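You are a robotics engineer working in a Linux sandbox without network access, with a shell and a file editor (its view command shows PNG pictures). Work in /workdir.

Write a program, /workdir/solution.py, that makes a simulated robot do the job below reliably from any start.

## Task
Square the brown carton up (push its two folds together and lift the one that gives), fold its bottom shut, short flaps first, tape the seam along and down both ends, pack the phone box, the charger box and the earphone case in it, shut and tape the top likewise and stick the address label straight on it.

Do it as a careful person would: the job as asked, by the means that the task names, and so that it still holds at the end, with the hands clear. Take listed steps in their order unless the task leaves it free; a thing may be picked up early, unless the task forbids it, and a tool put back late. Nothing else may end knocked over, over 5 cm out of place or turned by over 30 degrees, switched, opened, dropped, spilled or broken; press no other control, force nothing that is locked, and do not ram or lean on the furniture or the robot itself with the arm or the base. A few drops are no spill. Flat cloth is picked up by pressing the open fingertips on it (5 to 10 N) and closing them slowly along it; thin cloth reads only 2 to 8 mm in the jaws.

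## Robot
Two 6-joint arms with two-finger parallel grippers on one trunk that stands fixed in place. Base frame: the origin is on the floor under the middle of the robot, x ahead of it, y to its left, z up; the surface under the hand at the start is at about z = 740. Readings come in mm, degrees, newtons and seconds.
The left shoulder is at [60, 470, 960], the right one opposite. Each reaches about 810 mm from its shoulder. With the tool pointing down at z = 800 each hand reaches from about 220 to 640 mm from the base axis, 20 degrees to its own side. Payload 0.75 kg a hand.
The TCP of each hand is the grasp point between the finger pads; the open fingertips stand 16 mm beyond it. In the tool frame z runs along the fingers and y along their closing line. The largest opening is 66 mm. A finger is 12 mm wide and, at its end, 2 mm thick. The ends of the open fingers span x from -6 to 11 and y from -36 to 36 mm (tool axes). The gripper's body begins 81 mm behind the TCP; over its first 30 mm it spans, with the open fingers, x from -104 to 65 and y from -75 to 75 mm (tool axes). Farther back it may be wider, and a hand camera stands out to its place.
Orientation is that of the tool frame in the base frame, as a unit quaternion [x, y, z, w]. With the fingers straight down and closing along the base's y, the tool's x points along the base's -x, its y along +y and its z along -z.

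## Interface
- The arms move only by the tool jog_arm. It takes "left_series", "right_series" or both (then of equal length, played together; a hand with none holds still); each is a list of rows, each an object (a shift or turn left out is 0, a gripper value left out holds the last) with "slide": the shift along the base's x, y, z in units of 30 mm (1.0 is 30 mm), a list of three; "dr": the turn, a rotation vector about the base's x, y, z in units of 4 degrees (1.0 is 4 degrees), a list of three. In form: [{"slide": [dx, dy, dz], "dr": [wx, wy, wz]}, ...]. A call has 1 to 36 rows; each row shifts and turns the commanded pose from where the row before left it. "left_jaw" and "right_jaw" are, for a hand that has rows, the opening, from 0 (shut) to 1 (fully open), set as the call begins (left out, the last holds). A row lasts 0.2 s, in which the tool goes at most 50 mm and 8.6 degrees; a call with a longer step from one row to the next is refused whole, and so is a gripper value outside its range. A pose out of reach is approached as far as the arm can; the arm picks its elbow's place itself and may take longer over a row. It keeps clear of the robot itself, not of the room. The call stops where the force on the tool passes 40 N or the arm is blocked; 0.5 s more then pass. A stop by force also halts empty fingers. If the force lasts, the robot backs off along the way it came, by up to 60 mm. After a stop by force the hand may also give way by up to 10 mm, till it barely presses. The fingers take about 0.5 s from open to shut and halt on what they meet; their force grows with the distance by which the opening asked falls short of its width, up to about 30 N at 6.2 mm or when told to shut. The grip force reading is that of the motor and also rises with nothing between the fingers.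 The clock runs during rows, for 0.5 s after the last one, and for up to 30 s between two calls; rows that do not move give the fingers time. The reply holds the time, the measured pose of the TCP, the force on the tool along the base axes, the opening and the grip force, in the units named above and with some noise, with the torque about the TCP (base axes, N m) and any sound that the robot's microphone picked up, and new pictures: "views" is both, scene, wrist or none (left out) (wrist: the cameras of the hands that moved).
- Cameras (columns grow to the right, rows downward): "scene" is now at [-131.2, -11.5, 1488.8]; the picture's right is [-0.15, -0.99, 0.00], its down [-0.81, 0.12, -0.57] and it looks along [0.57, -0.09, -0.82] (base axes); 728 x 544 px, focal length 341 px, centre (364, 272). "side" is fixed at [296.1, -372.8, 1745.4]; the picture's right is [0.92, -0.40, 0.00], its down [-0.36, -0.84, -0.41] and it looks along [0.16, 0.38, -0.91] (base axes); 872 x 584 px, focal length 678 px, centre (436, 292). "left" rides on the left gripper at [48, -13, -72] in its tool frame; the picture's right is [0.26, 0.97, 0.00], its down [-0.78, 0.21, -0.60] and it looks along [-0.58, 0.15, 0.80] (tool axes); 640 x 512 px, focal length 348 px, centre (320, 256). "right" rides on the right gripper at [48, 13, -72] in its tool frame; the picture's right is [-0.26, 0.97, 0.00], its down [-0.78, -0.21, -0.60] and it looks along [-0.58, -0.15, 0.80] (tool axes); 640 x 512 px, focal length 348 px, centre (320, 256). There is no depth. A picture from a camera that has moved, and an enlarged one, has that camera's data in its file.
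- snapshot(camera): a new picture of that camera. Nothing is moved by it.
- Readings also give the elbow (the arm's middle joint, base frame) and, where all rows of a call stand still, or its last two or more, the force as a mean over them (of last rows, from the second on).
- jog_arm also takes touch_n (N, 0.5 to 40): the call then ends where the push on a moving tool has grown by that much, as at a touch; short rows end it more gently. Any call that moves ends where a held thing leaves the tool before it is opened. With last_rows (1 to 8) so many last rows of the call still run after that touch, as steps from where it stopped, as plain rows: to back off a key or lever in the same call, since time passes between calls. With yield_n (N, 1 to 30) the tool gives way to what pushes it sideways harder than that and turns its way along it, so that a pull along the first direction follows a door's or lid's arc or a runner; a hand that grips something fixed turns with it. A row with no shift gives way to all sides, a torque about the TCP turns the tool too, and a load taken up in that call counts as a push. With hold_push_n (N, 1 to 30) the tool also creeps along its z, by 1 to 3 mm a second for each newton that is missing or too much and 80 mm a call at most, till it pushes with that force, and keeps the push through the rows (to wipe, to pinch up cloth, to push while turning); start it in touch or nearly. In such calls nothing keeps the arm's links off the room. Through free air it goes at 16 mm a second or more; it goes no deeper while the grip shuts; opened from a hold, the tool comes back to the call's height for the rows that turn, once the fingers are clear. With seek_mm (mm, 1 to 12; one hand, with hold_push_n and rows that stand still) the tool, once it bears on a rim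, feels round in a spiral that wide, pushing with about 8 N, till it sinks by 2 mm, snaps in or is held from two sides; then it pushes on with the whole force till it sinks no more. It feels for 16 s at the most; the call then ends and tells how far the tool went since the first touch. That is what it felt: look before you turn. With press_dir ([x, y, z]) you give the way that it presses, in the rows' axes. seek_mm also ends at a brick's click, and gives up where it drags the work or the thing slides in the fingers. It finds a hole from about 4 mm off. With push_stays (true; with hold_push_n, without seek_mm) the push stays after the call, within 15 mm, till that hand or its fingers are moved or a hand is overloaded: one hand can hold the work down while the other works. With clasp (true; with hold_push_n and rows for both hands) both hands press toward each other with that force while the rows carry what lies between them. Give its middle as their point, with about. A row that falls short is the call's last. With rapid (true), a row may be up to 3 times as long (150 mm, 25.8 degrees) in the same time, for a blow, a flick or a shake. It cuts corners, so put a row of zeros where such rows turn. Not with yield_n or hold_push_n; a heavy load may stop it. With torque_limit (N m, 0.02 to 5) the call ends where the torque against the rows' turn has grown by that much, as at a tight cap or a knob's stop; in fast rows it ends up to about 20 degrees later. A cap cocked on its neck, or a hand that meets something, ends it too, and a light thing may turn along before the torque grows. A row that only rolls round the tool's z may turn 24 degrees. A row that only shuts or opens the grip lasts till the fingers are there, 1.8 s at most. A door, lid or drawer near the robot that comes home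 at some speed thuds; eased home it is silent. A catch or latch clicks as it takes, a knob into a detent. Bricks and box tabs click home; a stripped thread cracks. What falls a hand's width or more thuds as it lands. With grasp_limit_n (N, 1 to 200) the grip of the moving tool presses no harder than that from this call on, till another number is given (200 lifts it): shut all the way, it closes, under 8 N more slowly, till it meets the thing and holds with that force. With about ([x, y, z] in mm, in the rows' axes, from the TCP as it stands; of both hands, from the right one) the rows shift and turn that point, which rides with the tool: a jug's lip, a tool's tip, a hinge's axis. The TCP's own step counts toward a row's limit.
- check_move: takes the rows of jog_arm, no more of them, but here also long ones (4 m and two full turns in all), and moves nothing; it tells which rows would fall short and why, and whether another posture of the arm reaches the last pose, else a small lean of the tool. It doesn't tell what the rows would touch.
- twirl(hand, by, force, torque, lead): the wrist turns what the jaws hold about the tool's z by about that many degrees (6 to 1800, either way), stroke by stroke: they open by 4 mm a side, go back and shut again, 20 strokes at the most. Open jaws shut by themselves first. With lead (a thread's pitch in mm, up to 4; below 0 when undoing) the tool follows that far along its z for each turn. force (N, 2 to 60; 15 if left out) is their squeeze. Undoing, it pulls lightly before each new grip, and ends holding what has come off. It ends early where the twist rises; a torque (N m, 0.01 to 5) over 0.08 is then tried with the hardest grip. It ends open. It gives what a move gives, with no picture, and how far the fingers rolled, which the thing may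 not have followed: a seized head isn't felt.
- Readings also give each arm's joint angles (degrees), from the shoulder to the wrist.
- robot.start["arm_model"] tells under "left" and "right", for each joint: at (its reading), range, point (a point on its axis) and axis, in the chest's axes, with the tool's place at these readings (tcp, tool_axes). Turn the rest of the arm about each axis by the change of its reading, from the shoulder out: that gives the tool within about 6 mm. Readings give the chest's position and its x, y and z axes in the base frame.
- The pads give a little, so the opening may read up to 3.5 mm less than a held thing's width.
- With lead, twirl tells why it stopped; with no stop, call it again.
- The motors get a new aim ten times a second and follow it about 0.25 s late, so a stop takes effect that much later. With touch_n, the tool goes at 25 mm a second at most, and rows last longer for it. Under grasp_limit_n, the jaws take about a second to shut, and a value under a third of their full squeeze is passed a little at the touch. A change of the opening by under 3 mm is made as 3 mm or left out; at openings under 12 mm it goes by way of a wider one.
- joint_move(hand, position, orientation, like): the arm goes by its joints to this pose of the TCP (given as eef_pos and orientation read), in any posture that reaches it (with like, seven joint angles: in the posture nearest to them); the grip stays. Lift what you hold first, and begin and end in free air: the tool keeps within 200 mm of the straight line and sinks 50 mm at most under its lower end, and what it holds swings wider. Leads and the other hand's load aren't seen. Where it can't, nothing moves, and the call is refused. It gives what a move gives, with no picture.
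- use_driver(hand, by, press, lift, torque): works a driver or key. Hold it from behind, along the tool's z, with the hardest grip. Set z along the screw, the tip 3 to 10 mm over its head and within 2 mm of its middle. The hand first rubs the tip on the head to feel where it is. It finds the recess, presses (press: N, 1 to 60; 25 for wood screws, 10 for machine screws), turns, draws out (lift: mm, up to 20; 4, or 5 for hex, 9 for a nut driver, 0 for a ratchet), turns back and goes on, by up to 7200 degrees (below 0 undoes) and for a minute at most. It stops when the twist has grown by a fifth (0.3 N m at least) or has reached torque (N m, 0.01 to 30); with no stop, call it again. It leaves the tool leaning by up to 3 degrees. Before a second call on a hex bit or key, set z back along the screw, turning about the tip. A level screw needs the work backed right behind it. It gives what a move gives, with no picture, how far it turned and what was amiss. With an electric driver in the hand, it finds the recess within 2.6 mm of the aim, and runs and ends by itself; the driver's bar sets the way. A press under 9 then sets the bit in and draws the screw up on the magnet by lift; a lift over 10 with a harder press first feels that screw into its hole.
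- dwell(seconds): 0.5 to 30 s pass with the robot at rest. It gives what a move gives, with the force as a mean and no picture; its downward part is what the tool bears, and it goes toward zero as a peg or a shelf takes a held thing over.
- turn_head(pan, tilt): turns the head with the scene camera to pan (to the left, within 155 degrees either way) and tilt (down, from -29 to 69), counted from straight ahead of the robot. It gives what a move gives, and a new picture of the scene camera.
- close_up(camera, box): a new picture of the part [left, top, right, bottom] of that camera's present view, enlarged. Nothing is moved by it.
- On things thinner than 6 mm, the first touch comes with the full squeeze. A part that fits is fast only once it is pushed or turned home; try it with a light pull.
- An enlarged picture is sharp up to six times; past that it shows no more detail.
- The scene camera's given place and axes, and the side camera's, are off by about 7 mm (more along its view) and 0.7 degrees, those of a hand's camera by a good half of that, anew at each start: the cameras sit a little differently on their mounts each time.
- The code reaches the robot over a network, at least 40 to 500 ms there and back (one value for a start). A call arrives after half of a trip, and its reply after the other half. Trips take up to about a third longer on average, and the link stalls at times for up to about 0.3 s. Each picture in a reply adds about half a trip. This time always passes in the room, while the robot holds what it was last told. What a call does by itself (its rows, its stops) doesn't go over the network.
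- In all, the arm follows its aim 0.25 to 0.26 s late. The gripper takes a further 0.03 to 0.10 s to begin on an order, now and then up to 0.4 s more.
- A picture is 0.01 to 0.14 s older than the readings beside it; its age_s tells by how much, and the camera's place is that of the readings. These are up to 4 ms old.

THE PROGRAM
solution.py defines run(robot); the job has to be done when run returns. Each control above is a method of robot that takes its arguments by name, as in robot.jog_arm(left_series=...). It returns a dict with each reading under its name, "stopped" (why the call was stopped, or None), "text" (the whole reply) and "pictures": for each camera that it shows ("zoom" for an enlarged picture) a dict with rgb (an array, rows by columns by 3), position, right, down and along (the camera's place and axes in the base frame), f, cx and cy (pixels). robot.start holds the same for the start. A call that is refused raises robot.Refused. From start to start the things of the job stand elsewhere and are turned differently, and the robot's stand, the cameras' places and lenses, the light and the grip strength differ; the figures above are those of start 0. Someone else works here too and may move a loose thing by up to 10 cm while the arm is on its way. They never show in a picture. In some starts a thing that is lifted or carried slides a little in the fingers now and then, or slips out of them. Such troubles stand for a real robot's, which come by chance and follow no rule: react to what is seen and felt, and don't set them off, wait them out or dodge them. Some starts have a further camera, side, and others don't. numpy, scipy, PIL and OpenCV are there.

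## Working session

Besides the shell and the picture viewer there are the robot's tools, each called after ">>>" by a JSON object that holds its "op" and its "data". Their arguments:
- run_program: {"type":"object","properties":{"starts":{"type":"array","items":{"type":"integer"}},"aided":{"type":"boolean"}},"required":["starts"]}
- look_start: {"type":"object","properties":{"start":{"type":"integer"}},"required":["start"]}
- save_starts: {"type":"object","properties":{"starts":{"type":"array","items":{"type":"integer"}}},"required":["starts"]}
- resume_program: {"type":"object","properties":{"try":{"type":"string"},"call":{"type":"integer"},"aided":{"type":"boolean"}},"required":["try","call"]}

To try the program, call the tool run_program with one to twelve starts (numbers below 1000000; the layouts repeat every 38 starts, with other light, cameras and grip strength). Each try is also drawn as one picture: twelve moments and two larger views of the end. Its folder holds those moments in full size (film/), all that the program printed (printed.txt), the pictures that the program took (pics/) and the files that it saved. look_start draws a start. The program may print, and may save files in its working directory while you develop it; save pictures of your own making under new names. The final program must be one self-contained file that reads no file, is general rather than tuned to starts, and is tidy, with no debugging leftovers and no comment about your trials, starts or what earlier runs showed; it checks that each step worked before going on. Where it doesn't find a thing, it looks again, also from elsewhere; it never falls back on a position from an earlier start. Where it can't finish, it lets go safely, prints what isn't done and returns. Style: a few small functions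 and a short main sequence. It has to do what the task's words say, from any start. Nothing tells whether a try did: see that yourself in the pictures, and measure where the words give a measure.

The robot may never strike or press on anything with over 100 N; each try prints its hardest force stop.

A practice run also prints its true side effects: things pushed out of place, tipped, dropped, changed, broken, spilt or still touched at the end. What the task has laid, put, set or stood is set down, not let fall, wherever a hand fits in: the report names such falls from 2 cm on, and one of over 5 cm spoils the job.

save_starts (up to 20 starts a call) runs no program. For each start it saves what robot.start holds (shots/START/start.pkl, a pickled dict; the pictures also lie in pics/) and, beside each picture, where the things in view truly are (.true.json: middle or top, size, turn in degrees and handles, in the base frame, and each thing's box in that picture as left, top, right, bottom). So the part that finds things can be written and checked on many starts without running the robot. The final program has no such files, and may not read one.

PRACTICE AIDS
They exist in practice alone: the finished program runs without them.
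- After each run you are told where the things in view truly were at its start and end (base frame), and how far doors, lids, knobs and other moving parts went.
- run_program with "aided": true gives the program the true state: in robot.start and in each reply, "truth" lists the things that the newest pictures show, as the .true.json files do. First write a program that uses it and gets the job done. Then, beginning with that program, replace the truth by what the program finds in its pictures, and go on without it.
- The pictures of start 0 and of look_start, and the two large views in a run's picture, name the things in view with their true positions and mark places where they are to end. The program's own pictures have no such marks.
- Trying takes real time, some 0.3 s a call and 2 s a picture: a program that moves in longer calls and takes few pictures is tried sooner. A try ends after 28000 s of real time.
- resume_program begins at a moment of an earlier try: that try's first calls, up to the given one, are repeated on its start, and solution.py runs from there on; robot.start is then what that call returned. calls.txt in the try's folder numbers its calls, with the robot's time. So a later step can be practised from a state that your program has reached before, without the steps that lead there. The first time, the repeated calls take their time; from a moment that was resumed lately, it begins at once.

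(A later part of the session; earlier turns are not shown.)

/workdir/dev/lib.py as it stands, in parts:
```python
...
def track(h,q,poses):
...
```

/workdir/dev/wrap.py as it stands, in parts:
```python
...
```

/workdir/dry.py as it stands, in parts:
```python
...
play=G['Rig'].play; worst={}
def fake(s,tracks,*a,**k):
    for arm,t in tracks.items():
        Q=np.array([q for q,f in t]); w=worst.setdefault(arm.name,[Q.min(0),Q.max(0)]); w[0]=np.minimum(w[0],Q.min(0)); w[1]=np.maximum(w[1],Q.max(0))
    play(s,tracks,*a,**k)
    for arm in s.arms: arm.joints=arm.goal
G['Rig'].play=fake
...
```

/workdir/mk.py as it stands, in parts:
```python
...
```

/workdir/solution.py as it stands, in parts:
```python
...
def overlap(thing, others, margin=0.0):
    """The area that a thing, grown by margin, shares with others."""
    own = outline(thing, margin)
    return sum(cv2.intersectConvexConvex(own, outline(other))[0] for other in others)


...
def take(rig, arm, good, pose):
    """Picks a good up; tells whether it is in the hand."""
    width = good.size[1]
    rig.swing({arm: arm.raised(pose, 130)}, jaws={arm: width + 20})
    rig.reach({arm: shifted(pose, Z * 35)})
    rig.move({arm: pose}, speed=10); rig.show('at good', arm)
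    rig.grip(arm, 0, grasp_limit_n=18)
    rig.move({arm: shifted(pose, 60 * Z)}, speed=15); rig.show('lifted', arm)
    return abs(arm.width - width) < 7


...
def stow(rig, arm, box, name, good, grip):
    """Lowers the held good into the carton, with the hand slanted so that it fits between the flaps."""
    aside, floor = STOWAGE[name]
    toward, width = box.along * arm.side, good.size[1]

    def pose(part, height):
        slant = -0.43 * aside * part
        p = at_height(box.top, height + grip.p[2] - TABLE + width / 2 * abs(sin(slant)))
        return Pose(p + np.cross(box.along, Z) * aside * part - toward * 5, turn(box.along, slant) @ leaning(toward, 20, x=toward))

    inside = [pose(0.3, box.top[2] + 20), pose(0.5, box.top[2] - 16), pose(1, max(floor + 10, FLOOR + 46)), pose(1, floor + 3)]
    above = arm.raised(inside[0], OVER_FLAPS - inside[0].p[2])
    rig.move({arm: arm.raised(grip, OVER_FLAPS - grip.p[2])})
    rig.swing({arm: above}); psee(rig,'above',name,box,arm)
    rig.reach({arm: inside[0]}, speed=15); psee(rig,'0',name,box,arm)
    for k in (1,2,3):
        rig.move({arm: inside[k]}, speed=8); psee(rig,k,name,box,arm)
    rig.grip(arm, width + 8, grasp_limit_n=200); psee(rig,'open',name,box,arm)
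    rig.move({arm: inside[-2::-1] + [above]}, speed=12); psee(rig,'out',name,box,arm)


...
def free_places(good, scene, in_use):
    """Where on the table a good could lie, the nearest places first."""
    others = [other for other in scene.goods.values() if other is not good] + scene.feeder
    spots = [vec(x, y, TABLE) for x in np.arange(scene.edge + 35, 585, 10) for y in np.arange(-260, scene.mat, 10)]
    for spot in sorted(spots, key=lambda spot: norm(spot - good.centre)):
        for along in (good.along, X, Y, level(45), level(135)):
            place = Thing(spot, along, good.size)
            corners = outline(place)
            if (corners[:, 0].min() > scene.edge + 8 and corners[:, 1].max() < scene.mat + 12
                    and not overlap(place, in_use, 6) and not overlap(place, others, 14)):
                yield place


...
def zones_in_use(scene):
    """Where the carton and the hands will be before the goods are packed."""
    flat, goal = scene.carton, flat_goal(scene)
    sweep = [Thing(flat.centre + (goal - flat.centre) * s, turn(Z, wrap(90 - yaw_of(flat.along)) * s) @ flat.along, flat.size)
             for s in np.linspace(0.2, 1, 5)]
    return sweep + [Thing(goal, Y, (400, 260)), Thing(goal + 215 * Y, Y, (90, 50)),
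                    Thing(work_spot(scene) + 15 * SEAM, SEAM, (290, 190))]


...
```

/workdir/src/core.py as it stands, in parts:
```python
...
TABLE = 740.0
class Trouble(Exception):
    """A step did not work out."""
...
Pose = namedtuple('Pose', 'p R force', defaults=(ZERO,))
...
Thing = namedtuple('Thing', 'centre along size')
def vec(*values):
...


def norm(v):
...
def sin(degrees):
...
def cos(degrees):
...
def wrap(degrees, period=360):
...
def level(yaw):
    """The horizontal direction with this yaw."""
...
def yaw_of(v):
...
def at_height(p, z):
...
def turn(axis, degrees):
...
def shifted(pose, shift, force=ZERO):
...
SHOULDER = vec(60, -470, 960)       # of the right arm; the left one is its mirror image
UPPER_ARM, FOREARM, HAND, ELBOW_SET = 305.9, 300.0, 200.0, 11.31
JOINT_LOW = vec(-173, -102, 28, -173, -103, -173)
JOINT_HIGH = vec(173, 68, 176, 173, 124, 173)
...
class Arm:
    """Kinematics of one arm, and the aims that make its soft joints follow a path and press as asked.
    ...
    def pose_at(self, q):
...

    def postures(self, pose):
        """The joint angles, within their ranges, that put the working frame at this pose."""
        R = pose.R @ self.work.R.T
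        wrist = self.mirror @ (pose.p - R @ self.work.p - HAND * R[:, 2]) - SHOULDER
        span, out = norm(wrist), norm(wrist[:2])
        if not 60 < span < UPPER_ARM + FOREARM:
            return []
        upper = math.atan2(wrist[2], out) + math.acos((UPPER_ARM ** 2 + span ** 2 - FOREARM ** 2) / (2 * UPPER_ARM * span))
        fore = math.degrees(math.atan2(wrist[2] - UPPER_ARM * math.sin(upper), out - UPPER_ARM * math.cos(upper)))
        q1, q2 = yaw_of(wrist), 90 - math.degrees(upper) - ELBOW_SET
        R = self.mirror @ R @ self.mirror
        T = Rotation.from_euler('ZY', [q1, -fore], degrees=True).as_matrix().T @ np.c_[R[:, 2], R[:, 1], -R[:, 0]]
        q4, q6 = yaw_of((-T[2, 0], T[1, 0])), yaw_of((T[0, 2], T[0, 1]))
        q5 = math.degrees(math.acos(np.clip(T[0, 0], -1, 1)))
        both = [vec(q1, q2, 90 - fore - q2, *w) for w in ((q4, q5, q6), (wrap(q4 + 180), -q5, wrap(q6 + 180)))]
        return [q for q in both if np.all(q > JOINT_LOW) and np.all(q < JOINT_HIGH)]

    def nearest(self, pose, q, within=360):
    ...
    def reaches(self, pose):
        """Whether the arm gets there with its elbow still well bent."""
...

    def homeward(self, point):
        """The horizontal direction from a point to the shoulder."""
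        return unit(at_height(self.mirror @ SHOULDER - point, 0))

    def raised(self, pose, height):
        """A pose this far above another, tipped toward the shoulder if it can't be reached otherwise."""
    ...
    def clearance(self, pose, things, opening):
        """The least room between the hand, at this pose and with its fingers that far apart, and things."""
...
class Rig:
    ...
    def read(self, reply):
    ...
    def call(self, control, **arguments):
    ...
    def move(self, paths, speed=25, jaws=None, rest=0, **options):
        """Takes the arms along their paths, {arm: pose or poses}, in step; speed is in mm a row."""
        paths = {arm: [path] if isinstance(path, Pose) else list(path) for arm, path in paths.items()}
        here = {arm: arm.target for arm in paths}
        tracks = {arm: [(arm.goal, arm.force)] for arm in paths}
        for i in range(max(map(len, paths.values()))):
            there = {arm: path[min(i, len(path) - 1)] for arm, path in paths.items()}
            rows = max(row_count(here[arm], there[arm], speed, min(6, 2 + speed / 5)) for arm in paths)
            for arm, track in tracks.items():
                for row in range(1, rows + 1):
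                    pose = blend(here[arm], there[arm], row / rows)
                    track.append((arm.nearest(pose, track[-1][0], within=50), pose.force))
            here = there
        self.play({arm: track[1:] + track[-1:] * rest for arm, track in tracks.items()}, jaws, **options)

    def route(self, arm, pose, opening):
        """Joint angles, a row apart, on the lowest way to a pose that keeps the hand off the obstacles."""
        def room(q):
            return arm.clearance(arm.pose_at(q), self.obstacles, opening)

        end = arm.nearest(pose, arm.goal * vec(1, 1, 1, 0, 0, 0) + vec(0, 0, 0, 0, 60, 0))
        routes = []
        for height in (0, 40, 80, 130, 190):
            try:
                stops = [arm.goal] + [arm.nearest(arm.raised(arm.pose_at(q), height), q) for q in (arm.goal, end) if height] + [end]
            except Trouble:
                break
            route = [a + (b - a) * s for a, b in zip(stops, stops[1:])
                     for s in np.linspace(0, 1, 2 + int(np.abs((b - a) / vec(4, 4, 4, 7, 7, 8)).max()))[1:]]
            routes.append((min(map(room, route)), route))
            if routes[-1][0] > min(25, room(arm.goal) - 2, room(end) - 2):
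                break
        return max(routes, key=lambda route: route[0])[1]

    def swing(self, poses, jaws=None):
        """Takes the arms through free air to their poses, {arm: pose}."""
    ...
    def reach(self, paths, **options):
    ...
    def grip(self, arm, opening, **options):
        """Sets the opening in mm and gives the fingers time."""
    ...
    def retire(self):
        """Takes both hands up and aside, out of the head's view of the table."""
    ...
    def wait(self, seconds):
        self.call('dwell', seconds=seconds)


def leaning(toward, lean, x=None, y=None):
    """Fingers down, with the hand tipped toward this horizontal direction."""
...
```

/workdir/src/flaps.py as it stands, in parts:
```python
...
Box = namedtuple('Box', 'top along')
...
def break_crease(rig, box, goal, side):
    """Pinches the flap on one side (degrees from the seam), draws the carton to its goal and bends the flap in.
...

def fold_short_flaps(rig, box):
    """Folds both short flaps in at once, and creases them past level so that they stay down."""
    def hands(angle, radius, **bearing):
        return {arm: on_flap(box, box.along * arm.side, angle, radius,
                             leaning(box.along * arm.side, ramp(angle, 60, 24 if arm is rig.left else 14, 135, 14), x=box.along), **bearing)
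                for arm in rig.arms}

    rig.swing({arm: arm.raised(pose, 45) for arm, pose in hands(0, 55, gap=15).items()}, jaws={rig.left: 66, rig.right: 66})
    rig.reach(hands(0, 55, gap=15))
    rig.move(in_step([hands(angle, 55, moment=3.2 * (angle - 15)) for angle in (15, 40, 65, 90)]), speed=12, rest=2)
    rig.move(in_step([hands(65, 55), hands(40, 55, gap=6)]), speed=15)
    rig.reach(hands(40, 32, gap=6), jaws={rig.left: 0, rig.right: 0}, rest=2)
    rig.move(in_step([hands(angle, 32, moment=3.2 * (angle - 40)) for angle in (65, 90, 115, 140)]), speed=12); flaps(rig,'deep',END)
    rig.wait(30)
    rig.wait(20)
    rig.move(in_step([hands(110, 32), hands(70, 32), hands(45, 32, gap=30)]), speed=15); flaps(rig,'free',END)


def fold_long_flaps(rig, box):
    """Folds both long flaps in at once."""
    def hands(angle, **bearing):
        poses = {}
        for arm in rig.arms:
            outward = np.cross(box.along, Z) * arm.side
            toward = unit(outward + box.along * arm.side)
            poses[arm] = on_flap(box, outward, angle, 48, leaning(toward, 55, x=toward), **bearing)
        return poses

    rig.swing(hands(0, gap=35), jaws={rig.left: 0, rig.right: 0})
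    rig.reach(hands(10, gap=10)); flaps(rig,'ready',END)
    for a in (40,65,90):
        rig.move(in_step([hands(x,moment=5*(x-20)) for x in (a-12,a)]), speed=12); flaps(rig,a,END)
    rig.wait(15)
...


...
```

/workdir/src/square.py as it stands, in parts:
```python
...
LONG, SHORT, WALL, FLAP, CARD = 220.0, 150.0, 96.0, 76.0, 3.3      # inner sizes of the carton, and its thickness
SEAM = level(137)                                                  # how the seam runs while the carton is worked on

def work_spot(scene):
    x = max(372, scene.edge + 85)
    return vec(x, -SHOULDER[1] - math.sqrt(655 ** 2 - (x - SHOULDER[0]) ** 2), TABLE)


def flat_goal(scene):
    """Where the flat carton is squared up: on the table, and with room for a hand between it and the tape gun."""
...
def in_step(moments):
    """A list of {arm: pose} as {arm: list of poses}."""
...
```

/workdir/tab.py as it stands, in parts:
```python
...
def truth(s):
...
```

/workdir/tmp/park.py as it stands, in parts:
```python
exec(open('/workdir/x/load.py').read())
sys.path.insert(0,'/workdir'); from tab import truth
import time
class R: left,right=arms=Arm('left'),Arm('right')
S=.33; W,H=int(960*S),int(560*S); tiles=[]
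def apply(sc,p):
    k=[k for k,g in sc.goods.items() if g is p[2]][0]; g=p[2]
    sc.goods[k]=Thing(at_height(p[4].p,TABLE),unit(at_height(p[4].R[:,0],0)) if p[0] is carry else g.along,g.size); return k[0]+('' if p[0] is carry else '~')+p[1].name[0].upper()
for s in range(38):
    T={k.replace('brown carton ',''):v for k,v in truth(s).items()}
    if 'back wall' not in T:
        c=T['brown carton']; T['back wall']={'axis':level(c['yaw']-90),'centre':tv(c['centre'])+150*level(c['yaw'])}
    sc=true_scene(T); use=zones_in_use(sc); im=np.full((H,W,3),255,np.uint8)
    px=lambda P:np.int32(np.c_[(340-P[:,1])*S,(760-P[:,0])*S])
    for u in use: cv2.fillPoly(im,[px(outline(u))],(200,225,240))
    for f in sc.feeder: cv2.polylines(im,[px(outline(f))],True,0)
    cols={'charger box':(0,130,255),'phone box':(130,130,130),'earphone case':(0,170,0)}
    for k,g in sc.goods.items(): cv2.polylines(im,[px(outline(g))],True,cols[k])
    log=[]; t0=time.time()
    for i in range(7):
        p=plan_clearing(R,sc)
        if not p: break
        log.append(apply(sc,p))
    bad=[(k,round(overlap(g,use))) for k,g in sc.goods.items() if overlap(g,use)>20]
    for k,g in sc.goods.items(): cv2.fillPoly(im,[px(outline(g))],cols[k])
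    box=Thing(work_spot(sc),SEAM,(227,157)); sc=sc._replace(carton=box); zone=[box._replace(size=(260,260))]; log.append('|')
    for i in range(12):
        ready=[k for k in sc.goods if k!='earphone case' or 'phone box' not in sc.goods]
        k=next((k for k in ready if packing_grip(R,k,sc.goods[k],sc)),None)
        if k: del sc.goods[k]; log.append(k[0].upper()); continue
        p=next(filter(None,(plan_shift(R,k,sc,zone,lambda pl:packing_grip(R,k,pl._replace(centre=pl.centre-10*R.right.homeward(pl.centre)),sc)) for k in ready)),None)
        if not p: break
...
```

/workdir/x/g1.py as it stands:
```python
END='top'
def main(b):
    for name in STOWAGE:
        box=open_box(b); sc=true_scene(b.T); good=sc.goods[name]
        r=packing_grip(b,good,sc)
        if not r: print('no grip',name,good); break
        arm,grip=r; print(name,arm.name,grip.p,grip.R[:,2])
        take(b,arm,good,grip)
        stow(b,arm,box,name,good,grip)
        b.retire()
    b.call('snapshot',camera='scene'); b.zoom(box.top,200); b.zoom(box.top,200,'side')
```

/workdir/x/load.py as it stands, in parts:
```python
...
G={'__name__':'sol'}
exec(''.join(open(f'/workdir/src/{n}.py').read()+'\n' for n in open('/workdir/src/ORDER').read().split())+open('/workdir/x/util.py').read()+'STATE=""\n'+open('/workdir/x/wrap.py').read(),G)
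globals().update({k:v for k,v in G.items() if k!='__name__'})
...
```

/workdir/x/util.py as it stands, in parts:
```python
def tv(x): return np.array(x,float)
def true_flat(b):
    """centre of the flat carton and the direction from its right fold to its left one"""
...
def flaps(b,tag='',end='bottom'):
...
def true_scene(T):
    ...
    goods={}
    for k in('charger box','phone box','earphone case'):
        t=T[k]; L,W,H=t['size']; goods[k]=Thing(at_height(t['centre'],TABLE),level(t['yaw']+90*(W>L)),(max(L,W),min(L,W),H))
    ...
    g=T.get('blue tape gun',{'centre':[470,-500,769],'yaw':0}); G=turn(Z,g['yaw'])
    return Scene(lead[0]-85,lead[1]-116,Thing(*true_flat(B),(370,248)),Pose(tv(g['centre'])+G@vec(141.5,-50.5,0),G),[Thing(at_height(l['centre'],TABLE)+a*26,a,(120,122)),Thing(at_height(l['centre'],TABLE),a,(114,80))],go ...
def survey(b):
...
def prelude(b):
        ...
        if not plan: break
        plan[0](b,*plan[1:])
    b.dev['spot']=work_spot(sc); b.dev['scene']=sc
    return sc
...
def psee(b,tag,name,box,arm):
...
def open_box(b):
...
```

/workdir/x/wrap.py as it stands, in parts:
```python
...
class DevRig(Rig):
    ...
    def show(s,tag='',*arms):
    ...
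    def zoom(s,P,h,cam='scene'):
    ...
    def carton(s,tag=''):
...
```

View /workdir/runs/094_start25/film.png

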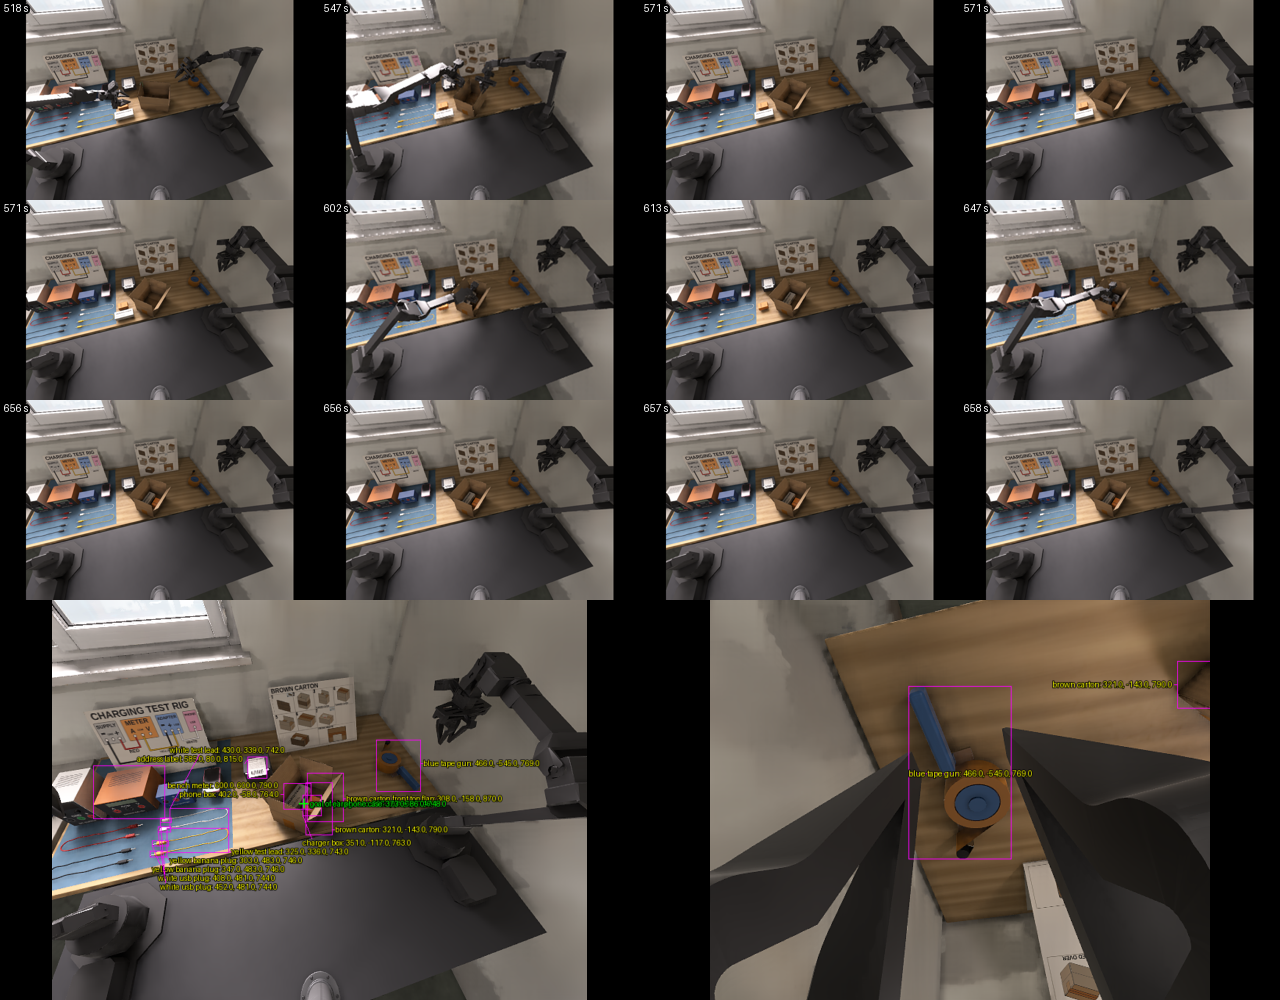

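```bash
cd /workdir && cat > src/goods.py <<'E'
# ---------------------------------------------------------------- goods

FLOOR, OVER_FLAPS = TABLE + 7, TABLE + 220
# Where each good goes in the carton: how far beyond the seam, and at what height it comes to rest.
STOWAGE = {'phone box': (34, FLOOR), 'charger box': (-37, FLOOR), 'earphone case': (30, FLOOR + 34)}
# A hand with its fingers either side of a good, tipped by lean toward the good's length.
Grip = namedtuple('Grip', 'arm good lean')


def outline(thing, margin=0.0):
    (x, y), (c, s) = thing.centre[:2], thing.along[:2]
    length, width = thing.size[0] / 2 + margin, thing.size[1] / 2 + margin
    return np.float32([(x + c * length * i - s * width * j, y + s * length * i + c * width * j)
                       for i, j in ((1, 1), (-1, 1), (-1, -1), (1, -1))])


def overlap(thing, others, margin=0.0):
    """The area that a thing, grown by margin, shares with others."""
    own = outline(thing, margin)
    return sum(cv2.intersectConvexConvex(own, outline(other))[0] for other in others)


def aspects(good):
    """A good as it lies for a hand that comes from either end, or from either side if the jaws span its length."""
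    length, width, height = good.size
    views = [good, Thing(good.centre, np.cross(Z, good.along), (width, length, height))][:1 + (length < 60)]
    return [view._replace(along=view.along * way) for view in views for way in (1, -1)]


def pose_for(grip):
    good, lean = grip.good, grip.lean
    return Pose(at_height(good.centre, TABLE + max(6 + lean / 8, good.size[2] - 18)), leaning(good.along, lean, x=good.along))


def usable(grip, others):
    poses = [shifted(pose_for(grip), Z * up) for up in (0, 50)]
    return all(grip.arm.reaches(pose) and grip.arm.clearance(pose, others, min(66, grip.good.size[1] + 16)) > 3 for pose in poses)


def grips_on(rig, good, others, leans=(20, 30, 10, 38, 45)):
    """The ways to grip a good where it lies, the handiest first."""
    options = [Grip(arm, view, lean) for lean in leans for view in aspects(good) for arm in rig.arms
               if view.along @ arm.homeward(view.centre) > -0.4]
    return (grip for grip in options if usable(grip, others))


def packing_grip(rig, good, others, leans=(20, 30, 38)):
    return next(grips_on(rig, good, others, leans), None)


def take(rig, grip):
    """Picks a good up; tells whether it is in the hand."""
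    arm, pose, width = grip.arm, pose_for(grip), grip.good.size[1]
    rig.swing({arm: arm.raised(pose, 130)}, jaws={arm: width + 16})
    rig.reach({arm: shifted(pose, Z * 35)})
    rig.move({arm: pose}, speed=10); rig.show('at good', arm)
    rig.grip(arm, 0, grasp_limit_n=18)
    rig.move({arm: shifted(pose, 50 * Z)}, speed=15); rig.show('lifted', arm)
    return abs(arm.width - width) < 7


def put_down(rig, grip):
    arm, pose = grip.arm, pose_for(grip)
    rig.move({arm: arm.raised(arm.target, 60)})
    rig.swing({arm: arm.raised(pose, 110)})
    rig.reach({arm: shifted(pose, 30 * Z)})
    rig.move({arm: shifted(pose, -2 * Z)}, speed=8); rig.show('put', arm)
    rig.grip(arm, grip.good.size[1] + 14, grasp_limit_n=200)
    rig.move({arm: [shifted(pose, 50 * Z), arm.raised(pose, 120)]})


def stow(rig, grip, box, name):
    """Lowers the held good into the carton, with the hand slanted so that it fits between the flaps."""
    arm, source, width = grip.arm, pose_for(grip), grip.good.size[1]
    toward, (aside, floor) = box.along * arm.side, STOWAGE[name]

    def pose(part, height):
        slant = -0.43 * aside * part
        p = at_height(box.top, height + source.p[2] - TABLE + width / 2 * abs(sin(slant)))
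        return Pose(p + np.cross(box.along, Z) * aside * part - toward * 3, turn(box.along, slant) @ leaning(toward, 20, x=toward))

    inside = [pose(0.3, box.top[2] + 20), pose(0.5, box.top[2] - 16), pose(1, max(floor + 10, FLOOR + 46)), pose(1, floor - 2)]
    above = arm.raised(inside[0], OVER_FLAPS - inside[0].p[2])
    rig.move({arm: arm.raised(source, OVER_FLAPS - source.p[2])})
    rig.swing({arm: above})
    rig.reach({arm: inside[0]}, speed=15); psee(rig,'0',name,box,arm)
    rig.move({arm: inside[1:]}, speed=8); psee(rig,'in',name,box,arm)
    rig.grip(arm, width + 8, grasp_limit_n=200)
    rig.move({arm: inside[-2::-1] + [above]}, speed=12); psee(rig,'out',name,box,arm)


def around(scene, name):
    """What lies about on the table besides this good and the carton."""
    return [good for other, good in scene.goods.items() if other != name] + scene.feeder


def free_places(scene, name, in_use):
    """Where on the table a good could lie, the nearest places first."""
    good, others = scene.goods[name], around(scene, name)
    spots = [vec(x, y, TABLE) for x in np.arange(scene.edge + 35, 585, 10) for y in np.arange(-260, scene.mat, 10)]
    for spot in sorted(spots, key=lambda spot: norm(spot - good.centre)):
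        for along in (good.along, X, Y, level(45), level(135)):
            place = Thing(spot, along, good.size)
            corners = outline(place)
            if (corners[:, 0].min() > scene.edge + 8 and corners[:, 1].max() < scene.mat + 12
                    and not overlap(place, in_use, 8) and not overlap(place, others, 16)):
                yield place


def plan_shift(rig, scene, name, in_use, box):
    """Grips for moving a good to a free place from which it can be packed into box; None if there is no way."""
    others = around(scene, name)
    sources = list(grips_on(rig, scene.goods[name], others + [scene.carton]))
    for place in free_places(scene, name, in_use + [scene.carton]) if sources else ():
        if packing_grip(rig, place, others + [box], leans=(20, 30)):
            for source in sources:
                for view in aspects(place):
                    if view.size == source.good.size and usable(source._replace(good=view), others + [scene.carton]):
                        return source, source._replace(good=view)
    return None


def with_spread_flaps(centre, along):
    return Thing(at_height(centre, TABLE), along, (LONG + 10, SHORT + 80, WALL + FLAP + 4))


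def zones_in_use(scene):
    """Where the carton and the hands will be before the goods are packed."""
    flat, goal = scene.carton, flat_goal(scene)
    sweep = [Thing(flat.centre + (goal - flat.centre) * s, turn(Z, wrap(90 - yaw_of(flat.along)) * s) @ flat.along, flat.size)
             for s in np.linspace(0.2, 1, 5)]
    return sweep + [Thing(goal, Y, (400, 260)), Thing(goal + 215 * Y, Y, (90, 50)),
                    Thing(work_spot(scene) + 15 * SEAM, SEAM, (290, 190))]


def plan_clearing(rig, scene):
    """The next shift of a good that is in the carton's way or couldn't be packed from where it lies; None if none is."""
    in_use, box = zones_in_use(scene), with_spread_flaps(packing_spot(scene), SEAM)
    for name, good in scene.goods.items():
        if overlap(good, in_use) > 20 or not packing_grip(rig, good, around(scene, name) + [box]):
            plan = plan_shift(rig, scene, name, in_use, box)
            if plan:
                return name, *plan
    return None
E
python3 - <<'E'
s=open('/workdir/src/square.py').read()
s=s.replace('''def work_spot(scene):
    x = max(372, scene.edge + 85)
    return vec(x, -SHOULDER[1] - math.sqrt(655 ** 2 - (x - SHOULDER[0]) ** 2), TABLE)
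''','''def work_spot(scene, span=655):
    """Where the carton stands, this far from the left shoulder, while its flaps are folded."""
    x = max(372, scene.edge + 85)
    return vec(x, -SHOULDER[1] - math.sqrt(span ** 2 - (x - SHOULDER[0]) ** 2), TABLE)


def packing_spot(scene):
    return work_spot(scene, 638)
''')
open('/workdir/src/square.py','w').write(s)
s=open('/workdir/x/util.py').read()
s=s.replace("Thing(*true_flat(B),(370,248))","Thing(*true_flat(B),(370,248,12))").replace("a,(120,122)),Thing(at_height(l['centre'],TABLE),a,(114,80))","a,(120,122,75)),Thing(at_height(l['centre'],TABLE),a,(114,80,75))")
s=s.replace("        plan[0](b,*plan[1:])\n","        if take(b,plan[1]): put_down(b,plan[2])\n")
open('/workdir/x/util.py','w').write(s)
open('/workdir/tmp/park.py','w').write('''exec(open('/workdir/x/load.py').read())
sys.path.insert(0,'/workdir'); from tab import truth
import time
class R: left,right=arms=Arm('left'),Arm('right')
S=.33; W,H=int(960*S),int(560*S); tiles=[]
for s in range(38):
    T={k.replace('brown carton ',''):v for k,v in truth(s).items()}
    if 'back wall' not in T:
        c=T['brown carton']; T['back wall']={'axis':level(c['yaw']-90),'centre':tv(c['centre'])+150*level(c['yaw'])}
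    sc=true_scene(T); use=zones_in_use(sc); im=np.full((H,W,3),255,np.uint8)
    px=lambda P:np.int32(np.c_[(340-P[:,1])*S,(760-P[:,0])*S])
    for u in use: cv2.fillPoly(im,[px(outline(u))],(200,225,240))
    for f in sc.feeder: cv2.polylines(im,[px(outline(f))],True,0)
    cols={'charger box':(0,130,255),'phone box':(130,130,130),'earphone case':(0,170,0)}
    for k,g in sc.goods.items(): cv2.polylines(im,[px(outline(g))],True,cols[k])
    log=[]; t0=time.time()
    for i in range(7):
        p=plan_clearing(R,sc)
        if not p: break
        k,a,c=p; g=c.good; sc.goods[k]=g if g.size[0]>g.size[1] else Thing(g.centre,np.cross(Z,g.along),sc.goods[k].size); log.append(f'{k[0]}{a.arm.name[0].upper()}{a.lean}')
    bad=[(k,round(overlap(g,use))) for k,g in sc.goods.items() if overlap(g,use)>20]
    for k,g in sc.goods.items(): cv2.fillPoly(im,[px(outline(g))],cols[k])
    box=with_spread_flaps(packing_spot(sc),SEAM); log.append('|')
    for k,g in sc.goods.items():
        p=packing_grip(R,g,around(sc,k)+[box]); log.append(f'{p.arm.name[0]}{p.lean}' if p else 'NO-'+k)
    print(s,*log,*bad,round(time.time()-t0),end=' ;  ')
    cv2.polylines(im,[px(np.array([[sc.edge,-600],[sc.edge,sc.mat],[750,sc.mat]]))],False,0); cv2.polylines(im,[px(outline(box))],True,0)
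    cv2.putText(im,f'{s}',(W-30,15),0,.45,(0,0,0),1); im[0]=im[:,0]=100; tiles.append(im)
tiles+=[tiles[0]*0]*2
cv2.imwrite('/workdir/tmp/a.png',np.vstack([np.hstack(tiles[i:i+5]) for i in range(0,40,5)]))
''')
E
python3 tmp/park.py
```

```text
0 pL20 | l20 l20 l30 0 ;  1 pL20 | l20 l20 l20 0 ;  2 pL20 | l20 l20 l20 0 ;  3 cL20 pL20 | l30 l20 l20 0 ;  4 | l20 l20 l20 0 ;  5 pL20 | l20 l20 l20 0 ;  6 cR30 pL20 | r30 l30 l20 0 ;  7 | l20 l20 l20 0 ;  8 cL20 | l30 NO-phone box l20 ('phone box', 30598) 1 ;  9 | l20 l20 l20 0 ;  10 | l20 l20 l20 0 ;  11 eL20 | l20 l20 l20 1 ;  12 cL20 eL20 | l20 l20 l20 1 ;  13 pL30 | l20 l30 l30 1 ;  14 pL20 eR30 | l20 l20 r30 1 ;  15 eL20 | l20 l20 l30 0 ;  16 cL20 | l30 l20 l20 0 ;  17 pL20 | l30 l20 l20 0 ;  18 pL20 | l20 l20 l20 0 ;  19 pL20 | l20 l20 l20 0 ;  20 pL20 | l20 l20 l30 0 ;  21 pL20 eR45 | l30 l20 l30 0 ;  22 pL20 | l20 l20 NO-earphone case ('earphone case', 9775) 2 ;  23 | l20 l20 l20 0 ;  24 pL20 eL20 | l20 l20 l30 0 ;  25 pL20 eR45 | l20 l20 l30 1 ;  26 eL20 | l20 l20 l20 0 ;  27 pL20 eL20 | l20 l20 l30 0 ;  28 eR30 | NO-charger box l20 r30 1 ;  29 pL20 eL30 | l20 l30 l30 0 ;  30 pL20 eL20 | l20 l20 l30 0 ;  31 | l20 l20 l30 0 ;  32 pL20 | l20 l20 l20 0 ;  33 | l20 l20 l20 0 ;  34 cL20 pL20 | l30 l20 NO-earphone case 2 ;  35 pL20 eL20 | NO-charger box l30 l30 0 ;  36 pL20 eL20 | l20 l20 l30 0 ;  37 eL20 | l20 NO-phone box l20 ('phone box', 29033) 2 ;  
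```

View /workdir/tmp/a.png

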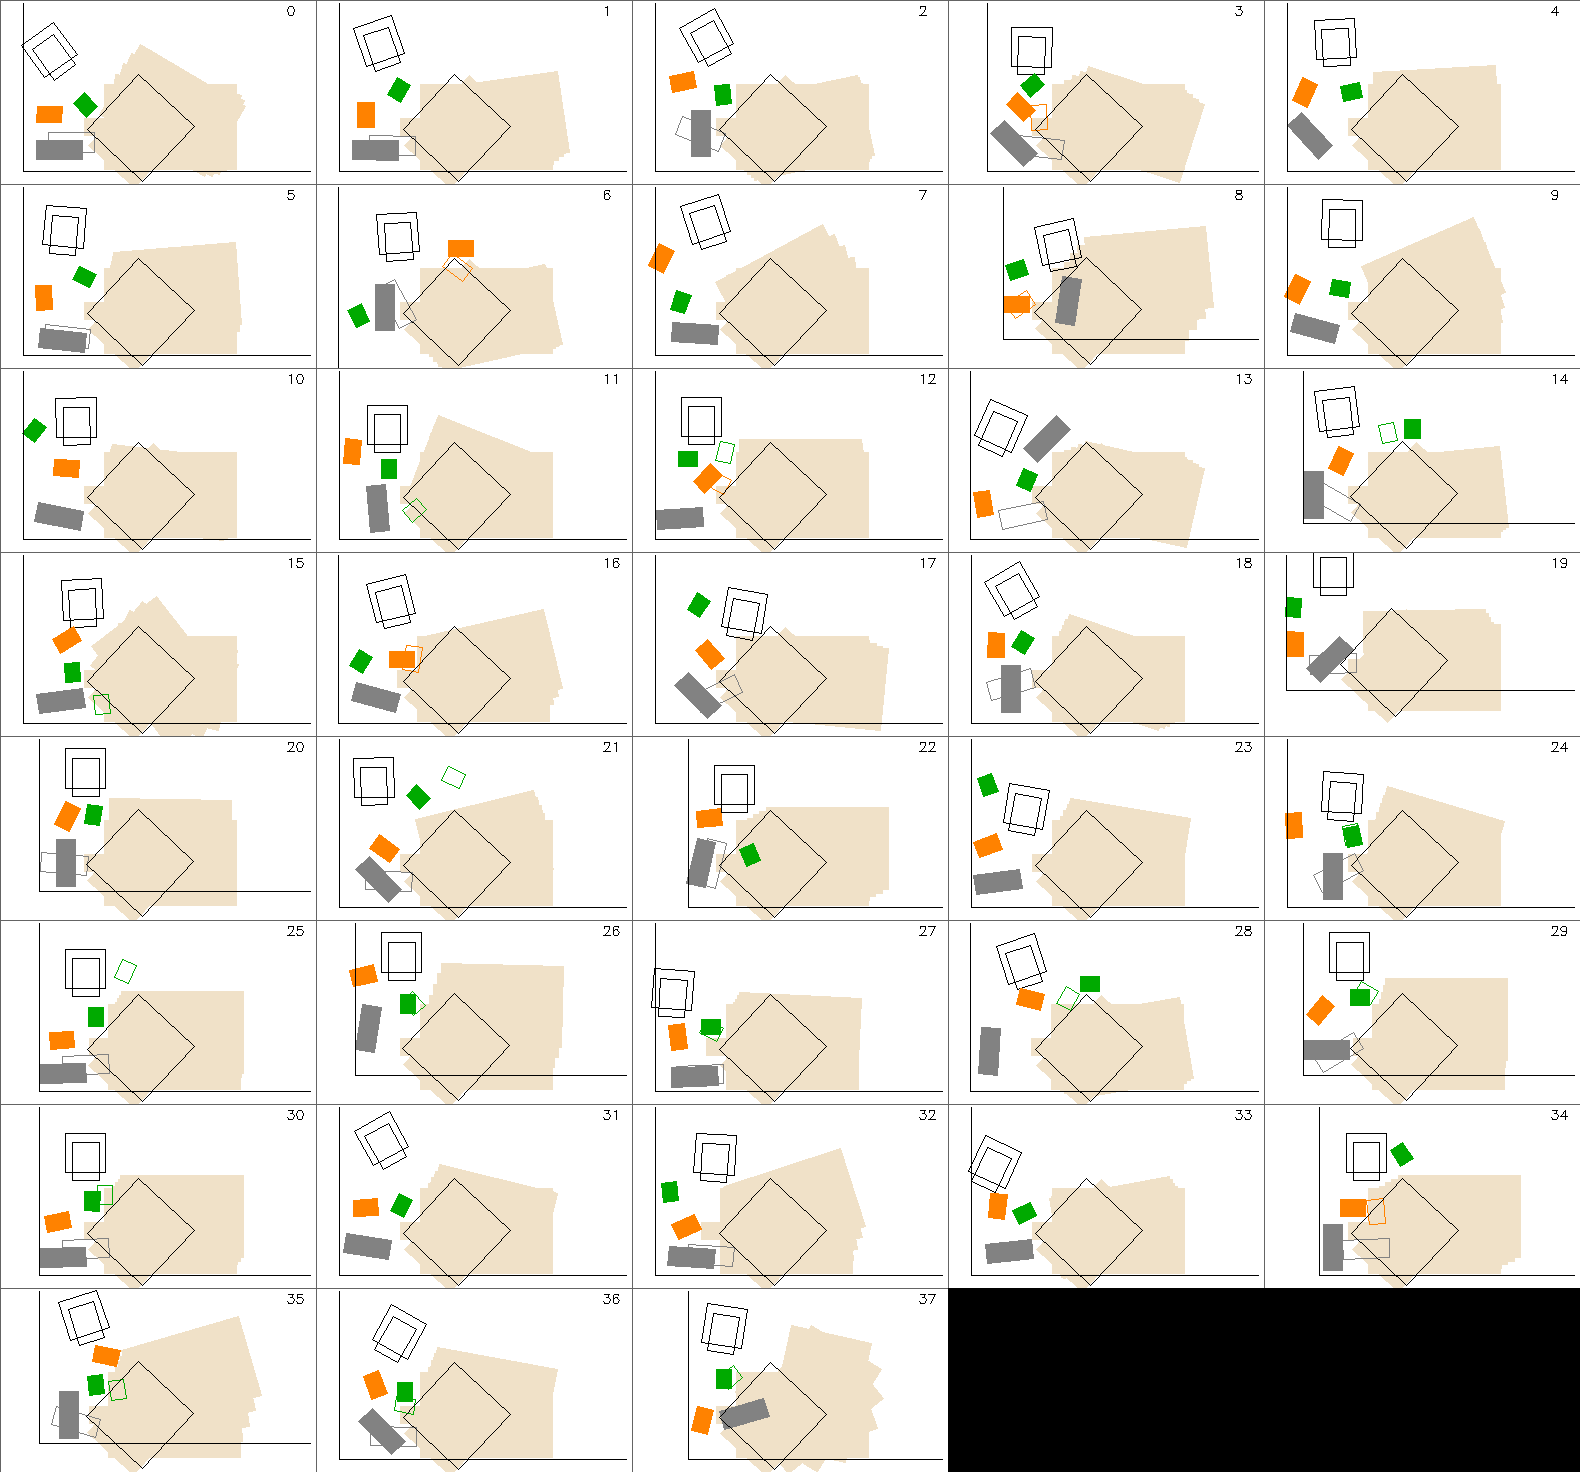

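```bash
cd /workdir
python3 - <<'E'
s=open('src/flaps.py').read()
s=s.replace("def fold_short_flaps(rig, box):","def fold_short_flaps(rig, box, depth, seconds):")
s=s.replace("for angle in (65, 90, 115, 140)]","for angle in (65, 90, 115, depth)]").replace("    rig.wait(30)\n    rig.wait(20)\n","    rig.wait(seconds)\n")
s=s.replace("def fold_long_flaps(rig, box):","def fold_long_flaps(rig, box, start):")
s=s.replace("rig.swing(hands(0, gap=35)","rig.swing(hands(start - 10, gap=35)").replace("rig.reach(hands(10, gap=10))","rig.reach(hands(start, gap=10))")
s=s.replace("    for a in (40,65,90):\n        rig.move(in_step([hands(x,moment=5*(x-20)) for x in (a-12,a)])","    for a in range(90,start+12,-25)[::-1]:\n        rig.move(in_step([hands(x,moment=5*min(70,x-start-10)) for x in (a-12,a)])")
open('src/flaps.py','w').write(s)
s=open('src/core.py').read()
s=s.replace("        self.call('dwell', seconds=seconds)","        parts = math.ceil(seconds / 30)\n        for _ in range(parts):\n            self.call('dwell', seconds=seconds / parts)")
open('src/core.py','w').write(s)
open('x/g2.py','w').write('''END='top'
def main(b):
    L,R=b.arms
    for side in (0,180):
        box=open_box(b); goal=Box(box.top,SEAM)
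        break_crease(b,box,goal,side)
    fold_short_flaps(b,open_box(b),130,120)
    fold_long_flaps(b,open_box(b),-35)
    b.retire(); b.call('snapshot',camera='scene'); b.zoom(box.top,200)
''')
E
tail -3 runs/094_start25/calls.txt | cut -c1-100; ./mk.py 94: x/g2.py
```

```text
278 656.8 s snapshot
279 657.4 s close_up
280 657.9 s close_up
dry right: [ -13.  -25.   54. -103.  -51.  -51.] .. [ 66.  39. 143.  82.  96.  75.] left: [ -13.  -25.   73.  -16.   31. -109.] .. [ 70.  41. 112.  82.  94.  38.]
runs/094_start25 280
```

```bash
cd /workdir && python3 - <<'E'
s=open('dry.py').read()
s=s.replace("    play(s,tracks,*a,**k)\n","""        if Q[:,4].min()<12 or Q[:,2].min()<46 or abs(Q[:,[3,5]]).max()>160:
            f=sys._getframe()
            while f.f_code.co_name in('fake','play','move','swing','reach','grip','settle','feel'): f=f.f_back
            sys.stderr.write(f'  {arm.name} {f.f_code.co_name}:{f.f_lineno} {Q.min(0).round()[2:]} {Q.max(0).round()[2:]}\\n')
    play(s,tracks,*a,**k)
""")
open('dry.py','w').write(s)
E
./mk.py 94: x/g2.py
```

```text
dry right: [ -13.  -25.   54. -103.  -51.  -51.] .. [ 66.  39. 143.  82.  96.  75.] left: [ -13.  -25.   73.  -16.   31. -109.] .. [ 70.  41. 112.  82.  94.  38.]
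runs/094_start25 280  right fold_long_flaps:719 [  59. -103.  -51.   30.] [143.  14.  92.  74.]
  right fold_long_flaps:720 [138. -92. -49.  35.] [141. -89. -49.  41.]
  right fold_long_flaps:722 [132. -95. -48.  43.] [136. -93. -48.  48.]
  right fold_long_flaps:722 [127. -96. -47.  50.] [130. -96. -47.  51.]
  right fold_long_flaps:722 [124. -96. -47.  51.] [125. -96. -47.  51.]
  right fold_long_flaps:722 [121. -95. -46.  50.] [122. -94. -46.  51.]
  right fold_long_flaps:722 [120. -93. -46.  46.] [120. -92. -46.  48.]
  right fold_long_flaps:724 [120. -97. -48.  47.] [132. -92. -46.  51.]
  right retire:356 [112. -93. -41. -13.] [131.   0.  94.  48.]
```

```bash
cd /workdir && python3 - <<'E'
s=open('src/core.py').read()
s=s.replace("JOINT_LOW = vec(-173, -102, 28, -173, -103, -173)","JOINT_LOW = vec(-173, -102, 28, -173, 5, -173)      # the wrist is never taken through its stretched posture")
a=s.index("    def postures"); b=s.index("    def homeward")
s=s[:a]+'''    def posture(self, pose):
        """The joint angles that put the working frame at this pose; None if there are none."""
        R = pose.R @ self.work.R.T
        wrist = self.mirror @ (pose.p - R @ self.work.p - HAND * R[:, 2]) - SHOULDER
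        span, out = norm(wrist), norm(wrist[:2])
        if not 60 < span < UPPER_ARM + FOREARM:
            return None
        upper = math.atan2(wrist[2], out) + math.acos((UPPER_ARM ** 2 + span ** 2 - FOREARM ** 2) / (2 * UPPER_ARM * span))
        fore = math.degrees(math.atan2(wrist[2] - UPPER_ARM * math.sin(upper), out - UPPER_ARM * math.cos(upper)))
        q1, q2 = yaw_of(wrist), 90 - math.degrees(upper) - ELBOW_SET
        R = self.mirror @ R @ self.mirror
        T = Rotation.from_euler('ZY', [q1, -fore], degrees=True).as_matrix().T @ np.c_[R[:, 2], R[:, 1], -R[:, 0]]
        q = vec(q1, q2, 90 - fore - q2, yaw_of((-T[2, 0], T[1, 0])), math.degrees(math.acos(np.clip(T[0, 0], -1, 1))),
                yaw_of((T[0, 2], T[0, 1])))
        return q if np.all(q > JOINT_LOW) and np.all(q < JOINT_HIGH) else None

    def solve(self, pose, near=None):
        q = self.posture(pose)
        if q is None or near is not None and np.abs(q - near).max() > 50:
            raise Trouble(f'the {self.name} hand cannot reach {np.round(pose.p)}')
        return q

    def reaches(self, pose):
        """Whether the arm gets there with its elbow still well bent."""
        q = self.posture(pose)
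        return q is not None and q[2] > 48

'''+s[b:]
s=s.replace("arm.nearest(pose, track[-1][0], within=50)","arm.solve(pose, near=track[-1][0])")
s=s.replace("arm.nearest(pose, arm.goal * vec(1, 1, 1, 0, 0, 0) + vec(0, 0, 0, 0, 60, 0))","arm.solve(pose)")
s=s.replace("arm.nearest(arm.raised(arm.pose_at(q), height), q)","arm.solve(arm.raised(arm.pose_at(q), height))")
open('src/core.py','w').write(s)
E
grep -n "nearest\|postures" src/*.py x/util.py; ./mk.py 94: x/g2.py
```

```text
src/core.py:74:    """The orientation with this z axis whose x or y axis is nearest to the one given."""
src/goods.py:98:    """Where on the table a good could lie, the nearest places first."""
dry right: [ -13.  -25.   54.  -75.   34. -150.] .. [ 66.  39. 143.  93.  96.  75.] left: [ -13.  -25.   73.  -16.   31. -109.] .. [ 70.  41. 112.  82.  94.  38.]
runs/094_start25 280
```

>>> {"op": "resume_program", "data": {"try": "094_start25", "call": 280, "aided": true}}

```text
start 25: the program ran to its end; ended at 868 s after 47 calls; force stops 1, the hardest at 40 N; side effects: post carton back top is still touched; post carton front top is still touched; picture: runs/095_start25/film.png
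truly, at the start (base frame, mm): brown carton middle [430.0, -145.0, 742.0], turned -90.0 degrees; phone box middle [320.0, 80.0, 757.0], turned -88.0 degrees; brown carton inside top [388.0, -145.0, 818.0], turned -90.0 degrees; charger box middle [396.0, 152.0, 757.0], turned 4.0 degrees; earphone case middle [604.0, -40.0, 752.0], turned -114.0 degrees; address label middle [585.0, 80.0, 815.0], turned -90.0 degrees; brown carton back wall middle [430.0, -295.0, 751.0], turned to 178.0 degrees (shut 90.0, open 0.0); brown carton back top flap middle [516.0, -295.0, 751.0], turned to 0.0 degrees (shut 90.0, open 0.0); brown carton back bottom flap middle [344.0, -295.0, 751.0], turned to 0.0 degrees (shut 90.0, open 0.0); brown carton front top flap middle [516.0, -145.0, 742.0], turned to 0.0 degrees (shut 90.0, open 0.0); brown carton left wall middle [430.0, -110.0, 748.0], turned to 2.0 degrees (shut 90.0, open 0.0); brown carton left top flap middle [512.0, -110.0, 748.0], turned to 0.0 degrees (shut 90.0, open 0.0); brown carton front bottom flap middle [344.0, -145.0, 742.0], turned to 0.0 degrees (shut 90.0, open 0.0); brown carton left bottom flap middle [348.0, -110.0, 748.0], turned to 0.0 degrees (shut 90.0, open 0.0); blue tape gun middle [464.0, -543.0, 769.0], turned 5.0 degrees; yellow test lead middle [325.0, 336.0, 743.0]
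truly, at the end (base frame, mm): brown carton middle [346.0, -127.0, 790.0], turned 131.0 degrees; phone box middle [439.0, -56.0, 764.0], turned -49.0 degrees; brown carton inside top [404.0, -76.0, 748.0], turned 131.0 degrees; charger box middle [379.0, -103.0, 762.0], turned 43.0 degrees; earphone case middle [604.0, -40.0, 752.0], turned -114.0 degrees; address label middle [585.0, 80.0, 815.0], turned -90.0 degrees; brown carton back top flap middle [454.0, -33.0, 875.0], turned to 15.5 degrees (shut 90.0, open 0.0); brown carton front top flap middle [356.0, -118.0, 874.0], turned to 20.2 degrees (shut 90.0, open 0.0); brown carton back wall middle [462.0, -26.0, 790.0], turned to 90.1 degrees (shut 90.0, open 0.0); brown carton right top flap middle [355.0, -20.0, 840.0], turned to 81.8 degrees (shut 90.0, open 0.0); brown carton left top flap middle [452.0, -132.0, 839.0], turned to 82.0 degrees (shut 90.0, open 0.0); brown carton back bottom flap middle [433.0, -51.0, 742.0], turned to 90.0 degrees (shut 90.0, open 0.0); brown carton front bottom flap middle [374.0, -102.0, 742.0], turned to 90.0 degrees (shut 90.0, open 0.0); brown carton right wall middle [330.0, 8.0, 790.0], turned to 89.9 degrees (shut 90.0, open 0.0); brown carton left wall middle [477.0, -161.0, 790.0], turned to 89.9 degrees (shut 90.0, open 0.0); brown carton right bottom flap middle [355.0, -21.0, 745.0], turned to 89.7 degrees (shut 90.0, open 0.0)
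truly, parts that move: brown carton back wall turns from 90 (shut) to 0 (open) degrees: 178 at the start, 90.1 to 178 on the way, 90.1 at the end; brown carton back top flap turns from 90 (shut) to 0 (open) degrees: 0 at the start, -28.8 to 20.2 on the way, 15.5 at the end; brown carton back bottom flap turns from 90 (shut) to 0 (open) degrees: 0 at the start, 0 to 90.3 on the way, 90 at the end; brown carton front top flap turns from 90 (shut) to 0 (open) degrees: 0 at the start, -32 to 20.9 on the way, 20.2 at the end; brown carton left wall turns from 90 (shut) to 0 (open) degrees: 2 at the start, 2 to 89.9 on the way, 89.9 at the end; brown carton left top flap turns from 90 (shut) to 0 (open) degrees: 0 at the start, -0.1 to 133.2 on the way, 82 at the end; brown carton front bottom flap turns from 90 (shut) to 0 (open) degrees: 0 at the start, 0 to 90.2 on the way, 90 at the end; brown carton left bottom flap turns from 90 (shut) to 0 (open) degrees: 0 at the start, 0 to 90 on the way, 89.7 at the end
285 bent LRFB [0, 55, -32, -29] th 87.4 [379. -87.] 138 90 l lag[ 0. -2. -4.] F3 r lag[3. 0. 3.] F5
288 free LRFB [0, 27, -32, -29] th 87.4 [380. -88.] 138 90 l lag[ 0. -2. -4.] F2 r lag[2. 0. 2.] F5
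296 bent LRFB [56, 27, -32, -29] th 87.4 [387. -91.] 136 91 l lag[ 0. -3. -4.] F1 r lag[-2.  2. -3.] F9
299 free LRFB [28, 27, -32, -29] th 87.4 [388. -90.] 137 90 l lag[ 0. -3. -4.] F2 r lag[3. 1. 2.] F6
312 deep LRFB [133, 133, -32, -29] th 87.4 [388. -91.] 137 90 l lag[ 2.  3. -1.] F10 r lag[-1. -2.  8.] F11
317 free LRFB [80, 81, -32, -29] th 87.4 [388. -90.] 137 90 l lag[ 2. -1. -1.] F12 r lag[-3.  5. -2.] F6
323 ready LRFB [80, 81, -29, -26] th 87.4 [388. -90.] 137 90 l lag[ 1.  1. -0.] F6 r lag[-0. -1. -1.] F9
324 -10 LRFB [80, 80, -11, -9] th 87.4 [389. -90.] 137 90 l lag[1. 3. 2.] F15 r lag[ 1. -1.  2.] F9
325 15 LRFB [81, 81, 6, 6] th 88.1 [391. -86.] 136 90 l lag[ 3. 19.  2.] F13 r lag[-3. -3.  3.] F16
326 40 LRFB [82, 82, 21, 20] th 89.9 [397. -82.] 134 90 l lag[ 6. 34. -5.] F18 r lag[-6. -2. -2.] F34
STOP 327 stopped in row 2 (right hand): the force on the tool passed its limit at 40 N (the readings are from after the
Traceback (most recent call last):
  File "solution.py", line 722, in fold_long_flaps
    rig.move(in_step([hands(x,moment=5*min(70,x-start-10)) for x in (a-12,a)]), speed=12); flaps(rig,a,END)
    ~~~~~~~~^^^^^^^^^^^^^^^^^^^^^^^^^^^^^^^^^^^^^^^^^^^^^^^^^^^^^^^^^^^^^^^^^^^^^^^^^^^^^
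  File "solution.py", line 277, in move
    self.play({arm: track[1:] + track[-1:] * rest for arm, track in tracks.items()}, jaws, **options)
    ~~~~~~~~~^^^^^^^^^^^^^^^^^^^^^^^^^^^^^^^^^^^^^^^^^^^^^^^^^^^^^^^^^^^^^^^^^^^^^^^^^^^^^^^^^^^^^^^^
  File "solution.py", line 998, in play
    Rig.play(s,*a,**k); s.snap()
    ~~~~~~~~^^^^^^^^^^
  File "solution.py", line 321, in play
    raise Trouble(reply['stopped'] or 'an arm was in its own way or the other one\'s')
<run_path>.Trouble: stopped in row 2 (right hand): the force on the tool passed its limit at 40 N (the readings are from after the stop); the commanded pose is now the measured one
[327] end L[460. -30. 882.] lag[0. 0. 0.] F[ 3. -1.  1.] w0 R[ 353. -115.  879.] lag[0. 0. 0.] F[ 5.  5. -0.] w0
```

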